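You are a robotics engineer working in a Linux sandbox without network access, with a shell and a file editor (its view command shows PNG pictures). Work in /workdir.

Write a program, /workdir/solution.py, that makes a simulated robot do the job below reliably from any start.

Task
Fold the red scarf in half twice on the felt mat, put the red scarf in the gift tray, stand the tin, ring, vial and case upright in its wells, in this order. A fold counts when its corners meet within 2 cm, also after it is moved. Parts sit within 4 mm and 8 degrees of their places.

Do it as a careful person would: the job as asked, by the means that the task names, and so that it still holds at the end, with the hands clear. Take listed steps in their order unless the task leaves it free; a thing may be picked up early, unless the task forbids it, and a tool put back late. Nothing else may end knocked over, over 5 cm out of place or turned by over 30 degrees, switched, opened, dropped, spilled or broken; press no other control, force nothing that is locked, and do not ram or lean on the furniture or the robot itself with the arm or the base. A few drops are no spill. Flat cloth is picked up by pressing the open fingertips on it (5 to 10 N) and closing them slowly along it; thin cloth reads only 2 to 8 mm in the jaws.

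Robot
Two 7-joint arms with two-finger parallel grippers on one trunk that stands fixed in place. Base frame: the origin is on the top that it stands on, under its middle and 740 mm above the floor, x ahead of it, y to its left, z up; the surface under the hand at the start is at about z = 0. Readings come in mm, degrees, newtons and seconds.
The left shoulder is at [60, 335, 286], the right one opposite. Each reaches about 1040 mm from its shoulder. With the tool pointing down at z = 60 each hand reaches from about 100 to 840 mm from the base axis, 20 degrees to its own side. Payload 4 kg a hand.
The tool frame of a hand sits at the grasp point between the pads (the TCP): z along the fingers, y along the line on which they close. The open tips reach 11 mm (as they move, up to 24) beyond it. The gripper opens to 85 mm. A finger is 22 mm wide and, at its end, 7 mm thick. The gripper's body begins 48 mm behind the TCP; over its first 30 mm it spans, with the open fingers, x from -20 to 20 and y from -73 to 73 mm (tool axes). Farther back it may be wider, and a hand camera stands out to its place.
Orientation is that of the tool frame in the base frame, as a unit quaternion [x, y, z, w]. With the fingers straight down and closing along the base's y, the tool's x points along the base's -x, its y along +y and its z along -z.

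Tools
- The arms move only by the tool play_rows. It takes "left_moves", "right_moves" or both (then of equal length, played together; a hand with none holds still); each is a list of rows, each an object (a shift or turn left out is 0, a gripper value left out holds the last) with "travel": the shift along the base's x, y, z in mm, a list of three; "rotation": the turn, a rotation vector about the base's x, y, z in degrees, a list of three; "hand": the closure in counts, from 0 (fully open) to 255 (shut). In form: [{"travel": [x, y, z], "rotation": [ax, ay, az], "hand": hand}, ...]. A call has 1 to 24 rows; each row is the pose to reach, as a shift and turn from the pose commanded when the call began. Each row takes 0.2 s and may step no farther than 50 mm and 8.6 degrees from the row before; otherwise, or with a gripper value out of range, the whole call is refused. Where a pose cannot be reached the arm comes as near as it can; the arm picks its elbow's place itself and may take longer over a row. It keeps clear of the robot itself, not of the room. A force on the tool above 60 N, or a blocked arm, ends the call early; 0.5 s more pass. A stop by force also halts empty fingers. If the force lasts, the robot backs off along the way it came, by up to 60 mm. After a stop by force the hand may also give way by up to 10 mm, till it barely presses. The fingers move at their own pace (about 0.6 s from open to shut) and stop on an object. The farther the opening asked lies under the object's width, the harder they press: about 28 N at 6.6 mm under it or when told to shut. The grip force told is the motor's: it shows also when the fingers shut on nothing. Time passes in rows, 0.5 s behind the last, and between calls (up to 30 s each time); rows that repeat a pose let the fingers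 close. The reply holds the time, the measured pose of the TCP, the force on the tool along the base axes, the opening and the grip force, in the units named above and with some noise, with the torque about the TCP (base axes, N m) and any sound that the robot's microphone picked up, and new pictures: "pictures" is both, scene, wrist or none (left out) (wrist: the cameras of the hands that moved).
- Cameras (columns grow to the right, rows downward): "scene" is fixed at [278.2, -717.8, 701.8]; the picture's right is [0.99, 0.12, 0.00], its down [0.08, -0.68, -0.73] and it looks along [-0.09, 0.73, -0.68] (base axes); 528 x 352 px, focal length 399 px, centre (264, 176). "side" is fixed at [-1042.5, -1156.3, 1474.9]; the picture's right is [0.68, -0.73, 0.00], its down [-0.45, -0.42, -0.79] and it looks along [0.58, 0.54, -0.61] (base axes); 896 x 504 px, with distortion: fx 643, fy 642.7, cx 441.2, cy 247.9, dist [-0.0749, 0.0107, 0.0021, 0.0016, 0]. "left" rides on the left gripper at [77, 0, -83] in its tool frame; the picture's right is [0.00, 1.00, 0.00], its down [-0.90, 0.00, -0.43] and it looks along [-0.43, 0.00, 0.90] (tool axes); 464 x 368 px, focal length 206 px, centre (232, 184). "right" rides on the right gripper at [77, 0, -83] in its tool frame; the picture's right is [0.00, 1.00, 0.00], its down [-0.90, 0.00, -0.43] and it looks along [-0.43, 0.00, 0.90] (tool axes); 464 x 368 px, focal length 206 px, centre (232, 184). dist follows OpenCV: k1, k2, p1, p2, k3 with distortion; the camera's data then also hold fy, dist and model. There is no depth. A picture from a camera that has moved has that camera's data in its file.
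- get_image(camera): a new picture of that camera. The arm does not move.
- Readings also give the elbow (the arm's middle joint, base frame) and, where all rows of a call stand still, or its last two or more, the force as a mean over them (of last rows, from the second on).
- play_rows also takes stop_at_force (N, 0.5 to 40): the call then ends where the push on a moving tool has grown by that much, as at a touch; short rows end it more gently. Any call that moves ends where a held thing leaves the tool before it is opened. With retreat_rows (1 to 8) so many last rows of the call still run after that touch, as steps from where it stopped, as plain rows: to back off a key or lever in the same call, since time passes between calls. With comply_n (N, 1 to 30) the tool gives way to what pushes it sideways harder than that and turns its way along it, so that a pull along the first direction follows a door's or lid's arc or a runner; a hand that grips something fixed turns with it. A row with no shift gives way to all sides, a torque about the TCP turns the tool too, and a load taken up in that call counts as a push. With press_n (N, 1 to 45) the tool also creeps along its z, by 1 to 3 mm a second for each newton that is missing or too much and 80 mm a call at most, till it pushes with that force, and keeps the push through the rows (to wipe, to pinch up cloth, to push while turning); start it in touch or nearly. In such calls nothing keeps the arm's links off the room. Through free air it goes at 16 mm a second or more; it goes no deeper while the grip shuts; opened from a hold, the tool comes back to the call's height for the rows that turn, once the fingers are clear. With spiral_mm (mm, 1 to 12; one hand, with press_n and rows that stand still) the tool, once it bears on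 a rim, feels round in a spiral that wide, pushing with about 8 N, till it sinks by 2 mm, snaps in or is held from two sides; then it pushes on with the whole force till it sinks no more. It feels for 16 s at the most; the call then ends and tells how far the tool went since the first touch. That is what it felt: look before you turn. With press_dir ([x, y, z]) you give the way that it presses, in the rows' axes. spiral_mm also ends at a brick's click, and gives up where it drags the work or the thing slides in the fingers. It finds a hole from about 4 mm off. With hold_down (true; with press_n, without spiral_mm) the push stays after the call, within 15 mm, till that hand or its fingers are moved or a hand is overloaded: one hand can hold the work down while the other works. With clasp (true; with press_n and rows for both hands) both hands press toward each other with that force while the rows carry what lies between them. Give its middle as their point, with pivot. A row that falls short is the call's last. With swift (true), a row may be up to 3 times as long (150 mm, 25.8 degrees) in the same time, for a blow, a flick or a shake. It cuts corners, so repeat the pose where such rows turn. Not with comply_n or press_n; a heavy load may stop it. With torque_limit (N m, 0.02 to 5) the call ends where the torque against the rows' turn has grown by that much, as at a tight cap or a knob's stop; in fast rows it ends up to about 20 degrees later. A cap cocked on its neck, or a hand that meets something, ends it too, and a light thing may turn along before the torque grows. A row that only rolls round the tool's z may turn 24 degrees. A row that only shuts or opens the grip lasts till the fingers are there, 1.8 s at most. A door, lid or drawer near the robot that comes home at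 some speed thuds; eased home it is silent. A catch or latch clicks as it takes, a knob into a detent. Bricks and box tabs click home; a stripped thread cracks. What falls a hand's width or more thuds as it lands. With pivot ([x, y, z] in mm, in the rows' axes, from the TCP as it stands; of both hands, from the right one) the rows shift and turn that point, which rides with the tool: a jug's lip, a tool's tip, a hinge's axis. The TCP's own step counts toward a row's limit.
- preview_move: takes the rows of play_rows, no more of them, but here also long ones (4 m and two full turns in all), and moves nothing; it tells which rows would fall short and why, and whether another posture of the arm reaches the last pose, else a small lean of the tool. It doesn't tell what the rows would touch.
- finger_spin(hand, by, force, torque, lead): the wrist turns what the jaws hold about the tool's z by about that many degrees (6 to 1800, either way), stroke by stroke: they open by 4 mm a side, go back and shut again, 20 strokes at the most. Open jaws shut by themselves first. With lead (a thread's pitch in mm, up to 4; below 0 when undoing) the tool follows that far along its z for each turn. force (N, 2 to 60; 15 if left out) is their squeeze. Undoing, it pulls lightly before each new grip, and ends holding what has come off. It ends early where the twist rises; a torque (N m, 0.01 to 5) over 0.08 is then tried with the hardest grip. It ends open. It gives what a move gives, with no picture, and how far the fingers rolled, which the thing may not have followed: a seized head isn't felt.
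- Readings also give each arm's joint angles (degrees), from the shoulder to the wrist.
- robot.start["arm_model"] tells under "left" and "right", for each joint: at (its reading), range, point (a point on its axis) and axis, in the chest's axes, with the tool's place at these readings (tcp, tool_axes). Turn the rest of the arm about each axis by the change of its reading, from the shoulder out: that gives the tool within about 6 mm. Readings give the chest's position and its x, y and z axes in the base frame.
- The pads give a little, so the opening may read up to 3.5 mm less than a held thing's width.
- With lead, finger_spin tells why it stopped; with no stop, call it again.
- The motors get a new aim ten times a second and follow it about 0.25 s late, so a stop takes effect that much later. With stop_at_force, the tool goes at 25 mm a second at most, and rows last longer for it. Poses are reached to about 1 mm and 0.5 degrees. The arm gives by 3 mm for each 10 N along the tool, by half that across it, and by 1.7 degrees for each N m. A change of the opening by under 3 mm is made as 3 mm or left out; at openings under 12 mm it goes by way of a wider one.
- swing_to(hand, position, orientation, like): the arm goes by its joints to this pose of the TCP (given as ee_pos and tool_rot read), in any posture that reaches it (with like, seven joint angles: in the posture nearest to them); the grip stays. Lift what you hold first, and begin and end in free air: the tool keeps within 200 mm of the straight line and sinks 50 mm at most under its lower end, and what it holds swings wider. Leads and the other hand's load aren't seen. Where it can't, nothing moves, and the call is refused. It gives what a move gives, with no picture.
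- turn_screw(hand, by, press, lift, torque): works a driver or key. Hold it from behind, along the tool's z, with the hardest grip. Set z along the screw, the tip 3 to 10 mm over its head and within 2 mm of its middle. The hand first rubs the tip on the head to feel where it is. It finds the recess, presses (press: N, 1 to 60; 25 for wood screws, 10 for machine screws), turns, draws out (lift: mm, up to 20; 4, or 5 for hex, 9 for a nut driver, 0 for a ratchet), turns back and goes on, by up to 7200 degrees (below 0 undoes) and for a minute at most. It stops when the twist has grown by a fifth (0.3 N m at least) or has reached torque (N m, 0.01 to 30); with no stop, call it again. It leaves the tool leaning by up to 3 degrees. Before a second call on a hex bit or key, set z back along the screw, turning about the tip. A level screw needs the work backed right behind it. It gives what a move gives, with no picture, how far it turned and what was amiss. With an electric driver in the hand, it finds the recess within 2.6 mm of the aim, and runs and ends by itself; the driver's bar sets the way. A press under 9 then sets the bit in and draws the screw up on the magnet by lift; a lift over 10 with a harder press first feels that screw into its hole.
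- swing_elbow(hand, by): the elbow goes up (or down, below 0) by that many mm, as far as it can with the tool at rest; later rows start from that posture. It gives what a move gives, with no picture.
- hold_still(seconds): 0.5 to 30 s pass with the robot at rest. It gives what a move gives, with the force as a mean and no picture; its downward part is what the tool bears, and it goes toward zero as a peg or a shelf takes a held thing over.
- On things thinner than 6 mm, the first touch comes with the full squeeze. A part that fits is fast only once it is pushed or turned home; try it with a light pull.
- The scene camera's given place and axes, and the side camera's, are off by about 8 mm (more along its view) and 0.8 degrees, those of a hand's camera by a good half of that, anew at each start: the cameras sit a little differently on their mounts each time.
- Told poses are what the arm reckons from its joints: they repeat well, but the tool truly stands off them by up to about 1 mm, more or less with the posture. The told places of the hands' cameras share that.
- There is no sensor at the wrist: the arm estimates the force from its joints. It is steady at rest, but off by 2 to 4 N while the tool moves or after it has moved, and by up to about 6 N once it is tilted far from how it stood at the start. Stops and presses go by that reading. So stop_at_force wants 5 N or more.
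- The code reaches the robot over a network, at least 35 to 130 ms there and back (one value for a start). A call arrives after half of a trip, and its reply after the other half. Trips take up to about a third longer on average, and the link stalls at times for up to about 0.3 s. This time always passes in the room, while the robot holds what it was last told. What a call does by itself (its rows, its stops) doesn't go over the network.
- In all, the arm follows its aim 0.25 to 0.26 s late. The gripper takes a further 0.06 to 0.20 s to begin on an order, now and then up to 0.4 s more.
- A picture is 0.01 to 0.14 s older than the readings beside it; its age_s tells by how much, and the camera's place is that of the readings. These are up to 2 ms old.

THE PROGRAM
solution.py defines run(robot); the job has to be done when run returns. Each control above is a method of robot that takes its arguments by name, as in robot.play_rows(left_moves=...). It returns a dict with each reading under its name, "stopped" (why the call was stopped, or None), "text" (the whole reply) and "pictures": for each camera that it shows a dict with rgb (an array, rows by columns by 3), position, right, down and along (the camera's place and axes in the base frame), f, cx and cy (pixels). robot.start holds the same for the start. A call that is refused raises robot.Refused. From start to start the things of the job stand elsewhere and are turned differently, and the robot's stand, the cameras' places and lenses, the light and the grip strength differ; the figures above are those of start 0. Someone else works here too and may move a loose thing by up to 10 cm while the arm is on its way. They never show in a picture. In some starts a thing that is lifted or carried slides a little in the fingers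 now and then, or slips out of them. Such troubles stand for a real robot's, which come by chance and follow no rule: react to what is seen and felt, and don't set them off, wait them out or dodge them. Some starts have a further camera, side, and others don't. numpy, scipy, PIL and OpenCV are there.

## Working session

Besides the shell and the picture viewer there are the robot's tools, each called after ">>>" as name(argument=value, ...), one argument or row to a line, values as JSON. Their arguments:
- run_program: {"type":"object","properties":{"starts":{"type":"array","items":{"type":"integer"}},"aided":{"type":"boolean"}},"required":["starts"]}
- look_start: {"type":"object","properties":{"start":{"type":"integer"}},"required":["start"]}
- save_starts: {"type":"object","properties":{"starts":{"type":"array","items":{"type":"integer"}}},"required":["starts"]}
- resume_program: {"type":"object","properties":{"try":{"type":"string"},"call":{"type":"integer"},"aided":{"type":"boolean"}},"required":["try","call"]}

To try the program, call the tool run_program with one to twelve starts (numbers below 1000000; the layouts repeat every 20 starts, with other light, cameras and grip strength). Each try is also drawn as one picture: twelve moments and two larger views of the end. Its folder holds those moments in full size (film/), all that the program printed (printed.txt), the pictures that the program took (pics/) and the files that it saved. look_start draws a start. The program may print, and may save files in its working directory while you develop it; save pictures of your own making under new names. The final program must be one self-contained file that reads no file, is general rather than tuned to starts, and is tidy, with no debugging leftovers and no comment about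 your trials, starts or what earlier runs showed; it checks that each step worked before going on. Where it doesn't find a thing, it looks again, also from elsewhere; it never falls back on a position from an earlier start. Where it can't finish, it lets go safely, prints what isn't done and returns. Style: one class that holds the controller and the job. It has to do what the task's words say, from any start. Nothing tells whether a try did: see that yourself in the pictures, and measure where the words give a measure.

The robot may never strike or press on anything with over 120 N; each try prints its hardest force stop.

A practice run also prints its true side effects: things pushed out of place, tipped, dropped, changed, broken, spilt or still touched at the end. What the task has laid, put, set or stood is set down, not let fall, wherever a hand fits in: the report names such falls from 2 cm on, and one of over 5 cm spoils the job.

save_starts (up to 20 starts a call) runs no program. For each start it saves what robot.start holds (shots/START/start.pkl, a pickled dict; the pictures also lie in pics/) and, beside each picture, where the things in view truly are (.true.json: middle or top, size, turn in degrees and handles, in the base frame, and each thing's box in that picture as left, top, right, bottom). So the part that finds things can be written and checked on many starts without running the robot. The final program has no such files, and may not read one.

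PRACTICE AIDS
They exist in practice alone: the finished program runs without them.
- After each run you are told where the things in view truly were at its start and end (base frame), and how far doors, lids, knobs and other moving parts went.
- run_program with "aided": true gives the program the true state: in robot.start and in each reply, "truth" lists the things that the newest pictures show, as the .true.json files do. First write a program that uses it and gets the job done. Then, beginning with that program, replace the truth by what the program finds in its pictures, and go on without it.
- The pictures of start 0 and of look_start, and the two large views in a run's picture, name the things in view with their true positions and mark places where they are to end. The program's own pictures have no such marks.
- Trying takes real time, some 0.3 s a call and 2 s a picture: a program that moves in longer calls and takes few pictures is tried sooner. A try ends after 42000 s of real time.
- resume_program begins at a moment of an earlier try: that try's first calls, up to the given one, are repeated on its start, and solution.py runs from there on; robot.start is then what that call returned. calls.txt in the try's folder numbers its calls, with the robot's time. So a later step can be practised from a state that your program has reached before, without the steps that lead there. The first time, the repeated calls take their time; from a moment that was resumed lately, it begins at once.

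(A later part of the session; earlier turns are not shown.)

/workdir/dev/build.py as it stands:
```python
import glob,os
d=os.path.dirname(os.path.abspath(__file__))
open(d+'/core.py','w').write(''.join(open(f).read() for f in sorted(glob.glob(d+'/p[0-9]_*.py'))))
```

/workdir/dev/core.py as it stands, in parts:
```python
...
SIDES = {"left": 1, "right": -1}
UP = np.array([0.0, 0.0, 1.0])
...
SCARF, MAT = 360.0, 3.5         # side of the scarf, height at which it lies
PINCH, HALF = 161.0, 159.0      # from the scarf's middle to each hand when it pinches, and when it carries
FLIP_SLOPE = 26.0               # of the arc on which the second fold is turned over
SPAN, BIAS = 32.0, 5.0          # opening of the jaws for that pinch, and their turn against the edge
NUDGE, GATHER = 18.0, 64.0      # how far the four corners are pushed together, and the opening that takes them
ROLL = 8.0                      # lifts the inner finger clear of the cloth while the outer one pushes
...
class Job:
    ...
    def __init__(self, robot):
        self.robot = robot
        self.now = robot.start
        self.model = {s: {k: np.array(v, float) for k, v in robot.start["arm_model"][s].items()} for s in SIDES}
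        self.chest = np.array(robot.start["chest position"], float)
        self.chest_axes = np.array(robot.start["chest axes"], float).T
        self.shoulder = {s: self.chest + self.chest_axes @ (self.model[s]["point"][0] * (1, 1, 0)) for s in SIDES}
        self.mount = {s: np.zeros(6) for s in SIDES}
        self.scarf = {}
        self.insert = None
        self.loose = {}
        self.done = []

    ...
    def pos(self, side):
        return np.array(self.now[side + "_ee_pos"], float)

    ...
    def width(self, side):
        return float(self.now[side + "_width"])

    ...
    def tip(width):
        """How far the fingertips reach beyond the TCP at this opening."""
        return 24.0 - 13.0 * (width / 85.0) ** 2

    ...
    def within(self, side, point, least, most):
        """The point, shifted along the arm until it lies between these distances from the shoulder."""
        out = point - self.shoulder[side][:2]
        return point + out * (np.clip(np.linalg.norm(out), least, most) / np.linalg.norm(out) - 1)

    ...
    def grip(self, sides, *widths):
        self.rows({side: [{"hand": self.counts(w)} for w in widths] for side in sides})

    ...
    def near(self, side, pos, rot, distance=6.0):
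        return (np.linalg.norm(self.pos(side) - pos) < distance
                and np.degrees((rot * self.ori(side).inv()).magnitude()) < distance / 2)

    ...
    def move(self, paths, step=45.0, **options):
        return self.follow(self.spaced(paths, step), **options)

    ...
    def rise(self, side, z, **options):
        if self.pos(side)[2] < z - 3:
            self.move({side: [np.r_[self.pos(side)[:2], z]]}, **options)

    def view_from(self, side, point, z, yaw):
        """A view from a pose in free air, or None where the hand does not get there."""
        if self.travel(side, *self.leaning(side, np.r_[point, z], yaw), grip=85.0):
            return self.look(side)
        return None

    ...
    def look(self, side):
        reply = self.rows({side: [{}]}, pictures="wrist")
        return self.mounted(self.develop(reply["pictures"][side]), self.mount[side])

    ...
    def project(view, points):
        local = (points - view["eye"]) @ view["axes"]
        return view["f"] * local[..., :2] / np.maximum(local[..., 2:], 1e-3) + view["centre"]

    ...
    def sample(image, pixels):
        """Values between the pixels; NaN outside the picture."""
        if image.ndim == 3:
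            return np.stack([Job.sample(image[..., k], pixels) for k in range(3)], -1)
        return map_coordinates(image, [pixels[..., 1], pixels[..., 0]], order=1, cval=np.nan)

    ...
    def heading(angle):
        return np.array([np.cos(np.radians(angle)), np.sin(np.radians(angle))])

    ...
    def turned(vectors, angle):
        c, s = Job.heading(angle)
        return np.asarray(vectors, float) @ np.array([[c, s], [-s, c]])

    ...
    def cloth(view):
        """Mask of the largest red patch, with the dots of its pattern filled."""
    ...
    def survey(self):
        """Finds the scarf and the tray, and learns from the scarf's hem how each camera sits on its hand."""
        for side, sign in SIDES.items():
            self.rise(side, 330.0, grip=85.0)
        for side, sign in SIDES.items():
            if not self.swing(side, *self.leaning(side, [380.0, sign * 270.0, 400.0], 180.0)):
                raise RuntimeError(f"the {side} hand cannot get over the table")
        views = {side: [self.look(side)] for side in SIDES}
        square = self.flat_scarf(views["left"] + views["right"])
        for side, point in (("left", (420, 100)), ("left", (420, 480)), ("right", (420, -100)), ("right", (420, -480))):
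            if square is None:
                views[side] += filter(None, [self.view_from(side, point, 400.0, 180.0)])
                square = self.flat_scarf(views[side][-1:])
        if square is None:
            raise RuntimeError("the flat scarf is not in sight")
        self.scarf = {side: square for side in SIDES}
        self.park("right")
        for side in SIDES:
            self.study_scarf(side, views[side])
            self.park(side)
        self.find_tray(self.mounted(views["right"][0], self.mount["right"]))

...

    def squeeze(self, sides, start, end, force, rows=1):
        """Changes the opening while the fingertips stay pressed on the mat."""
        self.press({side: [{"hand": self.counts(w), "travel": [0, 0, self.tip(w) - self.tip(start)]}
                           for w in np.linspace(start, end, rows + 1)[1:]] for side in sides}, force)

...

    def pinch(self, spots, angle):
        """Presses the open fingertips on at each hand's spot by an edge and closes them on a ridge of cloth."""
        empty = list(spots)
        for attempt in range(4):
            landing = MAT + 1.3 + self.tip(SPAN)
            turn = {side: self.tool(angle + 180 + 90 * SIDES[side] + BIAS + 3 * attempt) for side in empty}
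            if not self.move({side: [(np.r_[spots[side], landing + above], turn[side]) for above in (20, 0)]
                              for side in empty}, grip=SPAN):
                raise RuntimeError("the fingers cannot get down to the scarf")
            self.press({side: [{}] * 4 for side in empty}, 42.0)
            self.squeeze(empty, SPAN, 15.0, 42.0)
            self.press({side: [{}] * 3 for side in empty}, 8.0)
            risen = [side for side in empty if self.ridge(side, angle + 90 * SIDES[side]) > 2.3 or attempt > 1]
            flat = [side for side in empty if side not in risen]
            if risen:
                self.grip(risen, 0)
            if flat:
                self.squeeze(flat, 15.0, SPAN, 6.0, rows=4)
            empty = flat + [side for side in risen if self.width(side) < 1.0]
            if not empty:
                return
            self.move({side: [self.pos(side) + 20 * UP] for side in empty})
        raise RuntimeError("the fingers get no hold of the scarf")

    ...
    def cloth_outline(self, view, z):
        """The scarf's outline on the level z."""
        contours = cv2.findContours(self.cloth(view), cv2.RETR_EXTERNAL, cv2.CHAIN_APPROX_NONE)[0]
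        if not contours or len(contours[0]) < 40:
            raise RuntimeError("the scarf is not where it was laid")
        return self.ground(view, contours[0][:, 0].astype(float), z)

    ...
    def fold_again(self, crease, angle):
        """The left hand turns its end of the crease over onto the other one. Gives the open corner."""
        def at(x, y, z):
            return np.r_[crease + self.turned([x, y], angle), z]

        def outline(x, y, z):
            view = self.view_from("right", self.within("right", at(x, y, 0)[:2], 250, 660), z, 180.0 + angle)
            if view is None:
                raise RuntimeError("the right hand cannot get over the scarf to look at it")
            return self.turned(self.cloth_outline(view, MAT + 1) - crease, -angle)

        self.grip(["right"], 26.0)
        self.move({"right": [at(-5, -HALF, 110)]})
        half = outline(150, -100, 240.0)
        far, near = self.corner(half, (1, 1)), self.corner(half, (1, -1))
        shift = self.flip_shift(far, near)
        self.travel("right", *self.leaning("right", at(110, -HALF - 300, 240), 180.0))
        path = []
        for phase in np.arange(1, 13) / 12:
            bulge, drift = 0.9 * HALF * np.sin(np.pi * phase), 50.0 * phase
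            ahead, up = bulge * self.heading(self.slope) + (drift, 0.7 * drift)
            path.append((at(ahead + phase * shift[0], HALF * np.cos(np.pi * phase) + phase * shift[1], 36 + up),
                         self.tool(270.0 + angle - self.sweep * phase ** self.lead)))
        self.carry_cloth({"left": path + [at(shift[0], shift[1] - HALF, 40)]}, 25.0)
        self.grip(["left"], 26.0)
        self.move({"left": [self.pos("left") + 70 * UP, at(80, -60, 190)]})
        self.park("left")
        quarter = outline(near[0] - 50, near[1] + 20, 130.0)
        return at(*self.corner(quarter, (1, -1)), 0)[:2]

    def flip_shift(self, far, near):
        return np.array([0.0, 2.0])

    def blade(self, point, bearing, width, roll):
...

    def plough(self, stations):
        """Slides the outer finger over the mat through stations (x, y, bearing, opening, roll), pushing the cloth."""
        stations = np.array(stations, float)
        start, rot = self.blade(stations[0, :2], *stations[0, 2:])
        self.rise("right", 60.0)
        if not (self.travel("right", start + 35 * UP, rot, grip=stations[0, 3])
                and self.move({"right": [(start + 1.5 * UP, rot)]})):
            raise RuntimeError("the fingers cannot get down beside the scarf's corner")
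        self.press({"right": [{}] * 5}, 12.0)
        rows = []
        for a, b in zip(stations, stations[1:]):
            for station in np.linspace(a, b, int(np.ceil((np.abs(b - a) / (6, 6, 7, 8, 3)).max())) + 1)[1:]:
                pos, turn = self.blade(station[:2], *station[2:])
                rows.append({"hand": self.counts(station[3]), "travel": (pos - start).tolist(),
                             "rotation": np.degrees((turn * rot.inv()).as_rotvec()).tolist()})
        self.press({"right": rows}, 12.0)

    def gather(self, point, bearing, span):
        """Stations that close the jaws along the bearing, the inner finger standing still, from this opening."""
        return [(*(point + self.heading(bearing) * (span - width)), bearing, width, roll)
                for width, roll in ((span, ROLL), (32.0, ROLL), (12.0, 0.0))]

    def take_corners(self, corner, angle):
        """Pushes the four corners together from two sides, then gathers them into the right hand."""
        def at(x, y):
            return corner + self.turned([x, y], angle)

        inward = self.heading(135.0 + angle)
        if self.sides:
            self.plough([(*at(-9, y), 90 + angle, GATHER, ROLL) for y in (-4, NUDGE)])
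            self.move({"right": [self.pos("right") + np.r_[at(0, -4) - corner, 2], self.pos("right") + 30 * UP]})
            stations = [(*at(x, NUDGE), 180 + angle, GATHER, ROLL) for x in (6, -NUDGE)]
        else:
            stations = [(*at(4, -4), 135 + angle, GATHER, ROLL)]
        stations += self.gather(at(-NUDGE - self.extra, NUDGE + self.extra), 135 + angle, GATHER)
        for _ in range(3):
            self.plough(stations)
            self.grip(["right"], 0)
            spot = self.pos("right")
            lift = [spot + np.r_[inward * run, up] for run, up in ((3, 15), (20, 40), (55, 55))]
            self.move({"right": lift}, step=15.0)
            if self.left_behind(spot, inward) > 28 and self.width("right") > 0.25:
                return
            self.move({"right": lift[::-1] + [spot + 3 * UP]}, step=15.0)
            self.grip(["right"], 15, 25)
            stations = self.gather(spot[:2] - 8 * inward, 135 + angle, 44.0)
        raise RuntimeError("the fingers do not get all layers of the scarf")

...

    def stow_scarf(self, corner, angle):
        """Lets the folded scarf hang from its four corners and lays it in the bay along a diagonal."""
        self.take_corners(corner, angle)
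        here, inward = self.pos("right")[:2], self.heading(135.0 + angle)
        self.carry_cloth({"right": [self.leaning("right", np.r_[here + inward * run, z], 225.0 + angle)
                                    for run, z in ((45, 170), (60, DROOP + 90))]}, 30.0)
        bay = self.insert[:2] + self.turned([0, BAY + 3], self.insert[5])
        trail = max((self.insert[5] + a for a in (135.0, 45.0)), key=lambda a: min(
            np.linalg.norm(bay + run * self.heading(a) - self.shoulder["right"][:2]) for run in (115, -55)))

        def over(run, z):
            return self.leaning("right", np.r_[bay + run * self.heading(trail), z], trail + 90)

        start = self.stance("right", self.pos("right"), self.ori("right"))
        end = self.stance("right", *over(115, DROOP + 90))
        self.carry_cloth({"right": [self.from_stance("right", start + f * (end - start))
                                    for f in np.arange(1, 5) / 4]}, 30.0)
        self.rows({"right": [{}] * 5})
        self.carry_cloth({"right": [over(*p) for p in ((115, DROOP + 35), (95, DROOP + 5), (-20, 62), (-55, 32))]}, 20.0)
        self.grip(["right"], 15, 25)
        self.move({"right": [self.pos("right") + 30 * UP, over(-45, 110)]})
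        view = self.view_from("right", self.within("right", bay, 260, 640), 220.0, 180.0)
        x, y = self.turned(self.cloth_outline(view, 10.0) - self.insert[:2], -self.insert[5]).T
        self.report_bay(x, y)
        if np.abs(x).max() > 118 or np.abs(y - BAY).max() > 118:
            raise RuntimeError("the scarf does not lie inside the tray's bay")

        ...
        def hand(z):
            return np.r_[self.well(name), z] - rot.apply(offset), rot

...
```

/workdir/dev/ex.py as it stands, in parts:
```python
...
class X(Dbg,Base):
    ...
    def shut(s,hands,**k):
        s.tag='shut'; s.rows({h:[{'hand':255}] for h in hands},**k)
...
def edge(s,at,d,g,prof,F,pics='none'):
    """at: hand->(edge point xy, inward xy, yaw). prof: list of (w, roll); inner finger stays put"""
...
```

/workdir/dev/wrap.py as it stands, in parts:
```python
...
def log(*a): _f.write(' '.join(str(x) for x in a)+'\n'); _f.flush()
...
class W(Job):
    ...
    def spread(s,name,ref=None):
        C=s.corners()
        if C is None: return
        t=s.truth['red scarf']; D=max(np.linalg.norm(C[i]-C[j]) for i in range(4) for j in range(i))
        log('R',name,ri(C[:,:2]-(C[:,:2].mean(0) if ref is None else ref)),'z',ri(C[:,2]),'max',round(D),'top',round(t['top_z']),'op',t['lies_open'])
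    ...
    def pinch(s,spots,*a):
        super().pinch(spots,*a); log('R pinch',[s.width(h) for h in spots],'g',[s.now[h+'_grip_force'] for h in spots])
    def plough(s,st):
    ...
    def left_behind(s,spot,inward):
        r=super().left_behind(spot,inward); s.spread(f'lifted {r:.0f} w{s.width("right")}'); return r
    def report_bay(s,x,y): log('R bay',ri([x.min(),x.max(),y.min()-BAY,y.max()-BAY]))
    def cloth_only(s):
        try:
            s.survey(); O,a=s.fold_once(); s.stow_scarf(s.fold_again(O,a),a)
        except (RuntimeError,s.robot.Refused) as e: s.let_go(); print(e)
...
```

View /tmp/a.png

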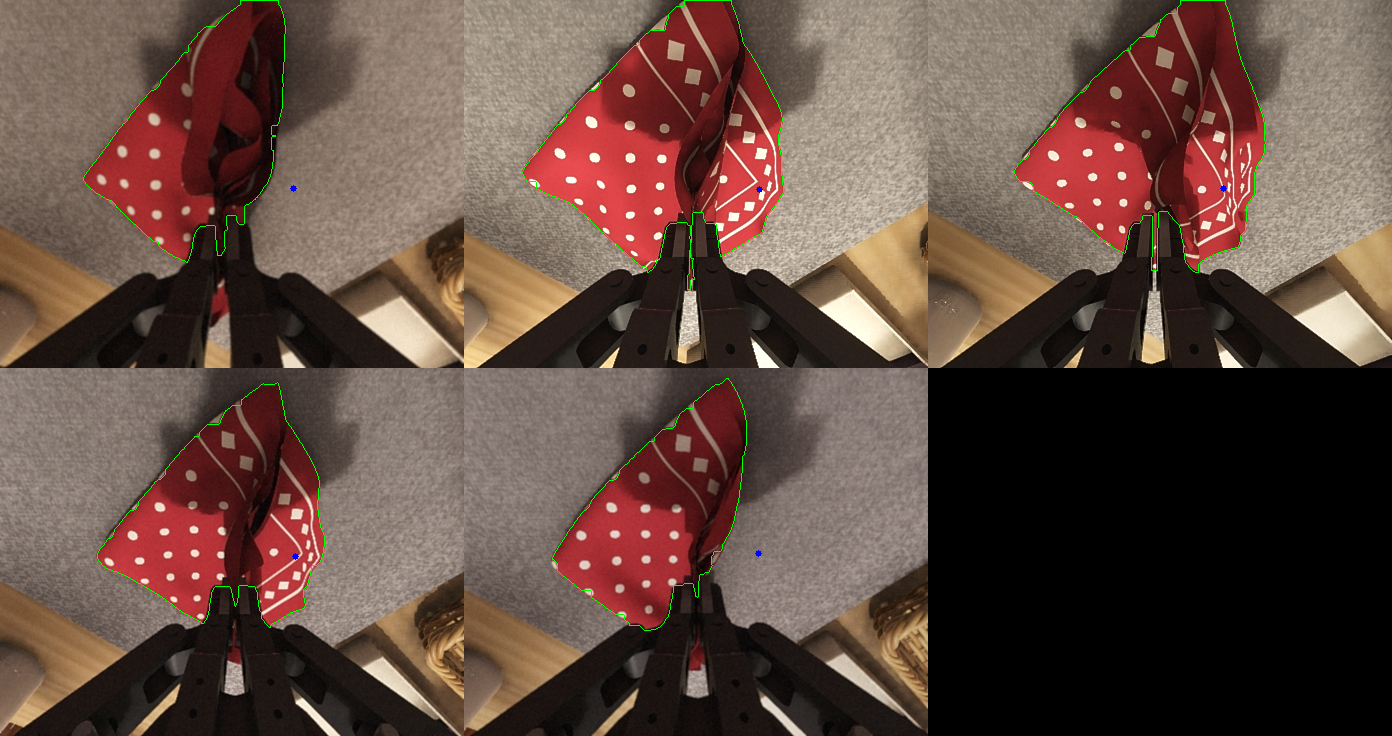

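```bash
cd /workdir && grep -vE 'survey|study|park' runs/051_start260/log.txt | sed 's/ q\[[^]]*\]//g' | cut -c1-260 | tail -22; grep -B6 FAIL runs/040_start100/log.txt | sed 's/ q\[[^]]*\]//g' | cut -c1-300;  grep -B6 FAIL runs/039_start1/log.txt | sed 's/ q\[[^]]*\]//g' | cut -c1-300; cat dev/pin.py
```

```text
[46 pinch ] r6 t=101.5 r[400.0,193.5,26.6] F[-2,-9,33] w35.6 g6 S[[252,540,3],[239,180,3],[572,179,3],[553,538,3]] top10 op0.91
[47 squeeze ] r5 t=102.8 r[399.8,196.9,27.9] F[-6,-6,38] w19.6 g10 S[[252,540,3],[248,180,3],[565,177,3],[553,537,3]] top10 op0.88
[48 pinch ] r5 t=104.0 r[397.7,196.5,28.0] F[-1,6,10] w15.6 g1 S[[252,540,3],[247,180,3],[560,175,3],[554,535,3]] top10 op0.88
[49 ridge ] r3 t=104.8 r[397.7,196.4,28.0] F[-1,6,9] w15.6 g1
R ridge right 2.3 15.6
[50 pinch ] r7 t=106.7 r[397.5,195.4,27.6] F[0,4,7] w0.0 g12 S[[252,538,3],[256,178,3],[551,169,3],[553,529,3]] top10 op0.86
[51 pinch ] r6 t=108.1 r[398.1,192.5,41.0] F[2,2,1] w0.0 g12 S[[251,539,3],[250,179,3],[554,171,3],[554,531,3]] top11 op0.87 stopped in row 1 (right hand): the held thing left the tool; the commanded pose is now the measured one
[52 pinch ] r4 t=109.1 r[398.5,192.7,27.5] F[2,3,0] w32.0 g0 S[[252,539,3],[250,179,3],[554,171,3],[554,531,3]] top11 op0.87
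[53 pinch ] r6 t=110.5 r[400.1,193.0,26.4] F[-3,-8,34] w36.4 g7 S[[252,539,3],[251,179,3],[554,171,3],[554,531,3]] top11 op0.87
[54 squeeze ] r7 t=112.2 r[402.1,196.0,27.7] F[-2,-6,37] w18.9 g7 S[[251,537,3],[263,177,3],[552,171,3],[555,531,3]] top11 op0.85
[55 pinch ] r4 t=113.4 r[400.0,195.0,28.1] F[1,6,9] w15.2 g1 S[[252,537,3],[263,177,3],[548,169,3],[555,529,3]] top11 op0.85
[56 ridge ] r3 t=114.2 r[400.0,195.0,28.1] F[1,6,9] w15.2 g0
R ridge right 8.8 15.2
[57 pinch ] r21 t=120.0 r[399.6,194.6,28.0] F[1,4,9] w3.6 g2 S[[252,536,3],[267,176,3],[541,165,3],[555,525,3]] top11 op0.83
R pinch [1.6, 3.6] g [19.8, 2.4]
[58 fold_once ] r5 t=121.2 l[399.5,513.0,88.9] F[-1,1,-1] w1.6 g20 r[398.6,191.4,81.1] F[0,2,0] w0.0 g16 S[[264,553,10],[253,193,3],[544,177,3],[541,537,4]] top71 op0.81 stopped in row 3 (right hand): the held thing left the tool; the commanded pose is now the
R FAIL RuntimeError: the scarf slipped out of the fingers
[59 let_go ] r12 t=124.2 l[399.2,513.1,30.2] F[0,2,0] w1.6 g20 S[[266,553,3],[253,193,3],[544,177,3],[542,537,3]] top18 op0.81
[60 let_go ] r3 t=125.2 l[399.1,513.0,30.2] F[0,2,0] w26.4 g0 S[[267,553,3],[253,193,3],[544,176,3],[542,536,3]] top19 op0.81
[61 let_go ] r4 t=126.8 l[399.6,513.0,200.2] F[0,2,0] w26.4 g0 S[[267,553,3],[253,193,3],[544,177,3],[543,536,3]] top23 op0.81
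[62 let_go ] r1 t=128.0 r[398.6,191.3,80.9] F[1,1,0] w24.8 g0
[63 let_go ] r1 t=129.2 r[398.5,191.2,200.4] F[0,2,-2] w24.8 g0
[40 fold_again ] r5 t=92.9 r[305.2,169.8,109.7] F[-2,1,-1] w25.6 g0
[41 outline ] r16 t=96.0 r[444.0,207.8,239.4] F[-1,1,-1] w85.1 g0
[42 outline ] r4 t=96.8 r[444.0,207.9,239.7] F[-1,0,0] w85.1 g0
R seen [155.1,183.8] [158.3,-177.6]
[43 fold_again ] r22 t=99.5 r[421.2,-129.4,240.6] F[0,1,0] w85.1 g0
[44 fold_again ] r36 t=104.4 l[388.5,179.7,84.7] F[0,2,0] w0.0 g20 S[[545,245,3],[468,159,3],[468,147,3],[544,249,3]] top36 op0.3 stopped in row 23 (left hand): the held thing left the tool; the commanded pose is now the measured one
R FAIL RuntimeError: the scarf slipped out of the fingers
[62 fold_again ] r4 t=117.6 r[304.9,169.1,110.5] F[0,1,-1] w25.7 g0
[63 outline ] r14 t=121.0 r[444.2,206.6,238.5] F[0,0,-1] w85.2 g0
[64 outline ] r3 t=121.7 r[444.2,206.7,238.8] F[0,0,-1] w85.2 g0 S[[433,517,4],[447,157,3],[460,138,3],[464,498,3]] top22 op0.47
R seen [152.7,169.1] [149.9,-189.6] shift [0.0,2.0]
[65 fold_again ] r12 t=124.6 r[421.0,-131.6,240.7] F[0,0,1] w85.2 g0 S[[433,517,3],[447,157,3],[460,138,3],[464,498,3]] top22 op0.47
[66 fold_again ] r22 t=129.0 l[421.9,198.4,98.5] F[-2,1,1] w0.0 g10 S[[534,272,3],[446,157,3],[459,135,3],[540,306,3]] top36 op0.32 stopped in row 20 (left hand): the held thing left the tool; the commanded pose is now the measured one
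R FAIL RuntimeError: the scarf slipped out of the fingers
import sys,re,glob
rows=[]
for r in sys.argv[1:]:
    for f in glob.glob(f'runs/{r}_start*/log.txt'):
        L=[l for l in open(f) if ' pinch ]' in l][:5]
        if len(L)<5: continue
        for h in 'lr':
            g=[re.search(rf' {h}\[([-\d.]+),([-\d.]+),([-\d.]+)\] F\[([-\d,]+)\] w([\d.]+) g(-?\d+)',l) for l in L]
            if not all(g): continue
            rows.append((float(g[1][5]),r,f.split('start')[1].split('/')[0],h,[float(x[5]) for x in g],g[4][6],[round(float(x[1])-float(g[0][1]),1) for x in g[1:]],re.findall(r'top(\d+)',''.join(L))))
for x in sorted(rows)[::-1]: print(*x[1:])
```

```bash
cd /workdir
python3 - <<'E'
import re
p='/workdir/dev/p3_cloth.py'; s=open(p).read()
s=s.replace('''        for side, sign in SIDES.items():
            self.rise(side, 330.0, grip=85.0)
''','''        self.shut(SIDES)
        self.strength = {side: self.now[side + "_grip_force"] for side in SIDES}
        for side in SIDES:
            self.rise(side, 330.0)
        self.grip(SIDES, 85.0)
''')
s=s.replace('''    def squeeze(self''','''    def shut(self, sides):
        for _ in range(3):
            self.grip(sides, 0, 0)
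            if min(self.now[side + "_grip_force"] for side in sides) > 9:
                return

    def squeeze(self''')
s=s.replace('''BIAS + 3 * attempt) for side in empty}''','''self.bias(side) + 3 * attempt) for side in empty}''')
s=s.replace('''    def pinch(self''','''    def bias(self, side):
        """The turn of the jaws against the edge that makes the cloth rise; weak jaws close slowly and need more."""
        return float(np.interp(self.strength[side], (16.0, 22.0), (9.0, BIAS)))

    def pinch(self''')
s=s.replace("self.grip(risen, 0)","self.shut(risen)")
s=s.replace('''        shift = self.flip_shift(far, near)
''','''        shift = np.clip(self.flip_shift(far, near), -25, 25)
''')
s=s.replace('''        path = []
        for phase in''','''        if self.width("left") < 1.45:
            self.hold_deeper("left")
        path = []
        for phase in''')
s=s.replace("self.heading(self.slope)","self.heading(FLIP_SLOPE)").replace("self.sweep * phase ** self.lead","180.0 * phase")
s=s.replace('''        return np.array([0.0, 2.0])
''','''        """Where the hand has to end so that the far corners come down on the near ones."""
        return near[0] - 149.5, far[1] + near[1] + 6.0

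    def hold_deeper(self, side):
        """Takes a new hold, lower down, of a crease that is held by its very edge."""
        here = self.pos(side)
        self.move({side: [here + 6 * UP]})
        self.grip([side], 16.0)
        self.move({side: [np.r_[here[:2], MAT + 3 + self.tip(0)]]}, step=5.0)
        self.shut([side])
        self.move({side: [here]})
''')
a=s.index("    def take_corners"); b=s.index("    def stow_scarf")
s=s[:a]+'''    def take_corners(self, corner, angle):
        """Pushes the four corners together along the diagonal and gathers them into the right hand."""
        bearing = 135.0 + angle
        inward = self.heading(bearing)
        for _ in range(3):
            self.plough([(*(corner - 6 * inward), bearing, GATHER, ROLL)]
                        + self.gather(corner + NUDGE * inward, bearing, GATHER))
            self.shut(["right"])
            spot = self.pos("right")
            lift = [spot + np.r_[inward * run, up] for run, up in ((3, 15), (20, 40), (55, 55))]
            self.move({"right": lift}, step=15.0)
            if self.width("right") > 0.25 and not self.left_behind(spot, inward):
                return
            self.move({"right": [spot + np.r_[-inward * run, up] for run, up in ((0, 45), (25, 20), (25, 4))]}, step=15.0)
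            self.grip(["right"], 15, 25)
            self.rise("right", 100.0)
            corner = self.open_corner(corner, angle)
        raise RuntimeError("the fingers do not get all layers of the scarf")

    def left_behind(self, spot, inward):
        """Whether cloth still lies at the spot from which the corners were lifted."""
        view = self.look("right")
        return self.sample(self.cloth(view).astype(float), self.project(view, np.r_[spot[:2], MAT][None]))[0] > 0.5

'''+s[b:]
a=s.index("        def outline(x, y, z):"); b=s.index('        self.grip(["right"], 26.0)')
s=s[:a]+s[b:]
s=s.replace("half = outline(150, -100, 240.0)","half = self.turned(self.outline_from(at(150, -100, 240), angle) - crease, -angle)")
s=s.replace('''        quarter = outline(near[0] - 50, near[1] + 20, 130.0)
        return at(*self.corner(quarter, (1, -1)), 0)[:2]
''','''        return self.open_corner(at(*near, 0)[:2], angle)

    def outline_from(self, pos, angle):
        view = self.view_from("right", self.within("right", pos[:2], 250, 660), pos[2], 180.0 + angle)
        if view is None:
            raise RuntimeError("the right hand cannot get over the scarf to look at it")
        return self.cloth_outline(view, MAT + 1)

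    def open_corner(self, expected, angle):
        outline = self.outline_from(np.r_[expected + self.turned([-50, 20], angle), 130.0], angle)
        return self.turned(self.corner(self.turned(outline, -angle), (1, -1)), angle)
''')
open(p,'w').write(s)
p='/workdir/dev/p0_head.py'; s=open(p).read()
s=s.replace("FLIP_SLOPE = 26.0","FLIP_SLOPE = 40.0").replace("NUDGE, GATHER = 18.0","NUDGE, GATHER = 25.5").replace("        self.scarf = {}\n","        self.strength = {}\n        self.scarf = {}\n")
open(p,'w').write(s)
p='/workdir/dev/wrap.py'; s=open(p).read()
s=s.replace("s.spread(f'lifted {r:.0f} w","s.spread(f'lifted {int(r)} w")
s=s.replace("super().pinch(spots,*a); log(","log('R var',s.strength['left'],s.strength['right'],round(s.bias('left'),1)); super().pinch(spots,*a); log(")
s=s.replace("    def plough(s","    def hold_deeper(s,h):\n        super().hold_deeper(h); log('R lifted deeper',s.width(h))\n    def plough(s")
open(p,'w').write(s)
E
python3 dev/build.py; cat > solution.py <<'E'
import sys; sys.path.insert(0,'/workdir/dev')
from wrap import *
def run(robot):
    W(robot).cloth_only()
E
python3 -c "
import sys; sys.path.insert(0,'dev'); import wrap"; rm -f log.txt; python3 -m pyflakes dev/core.py 2>/dev/null | head
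```

```text
(no output)
```

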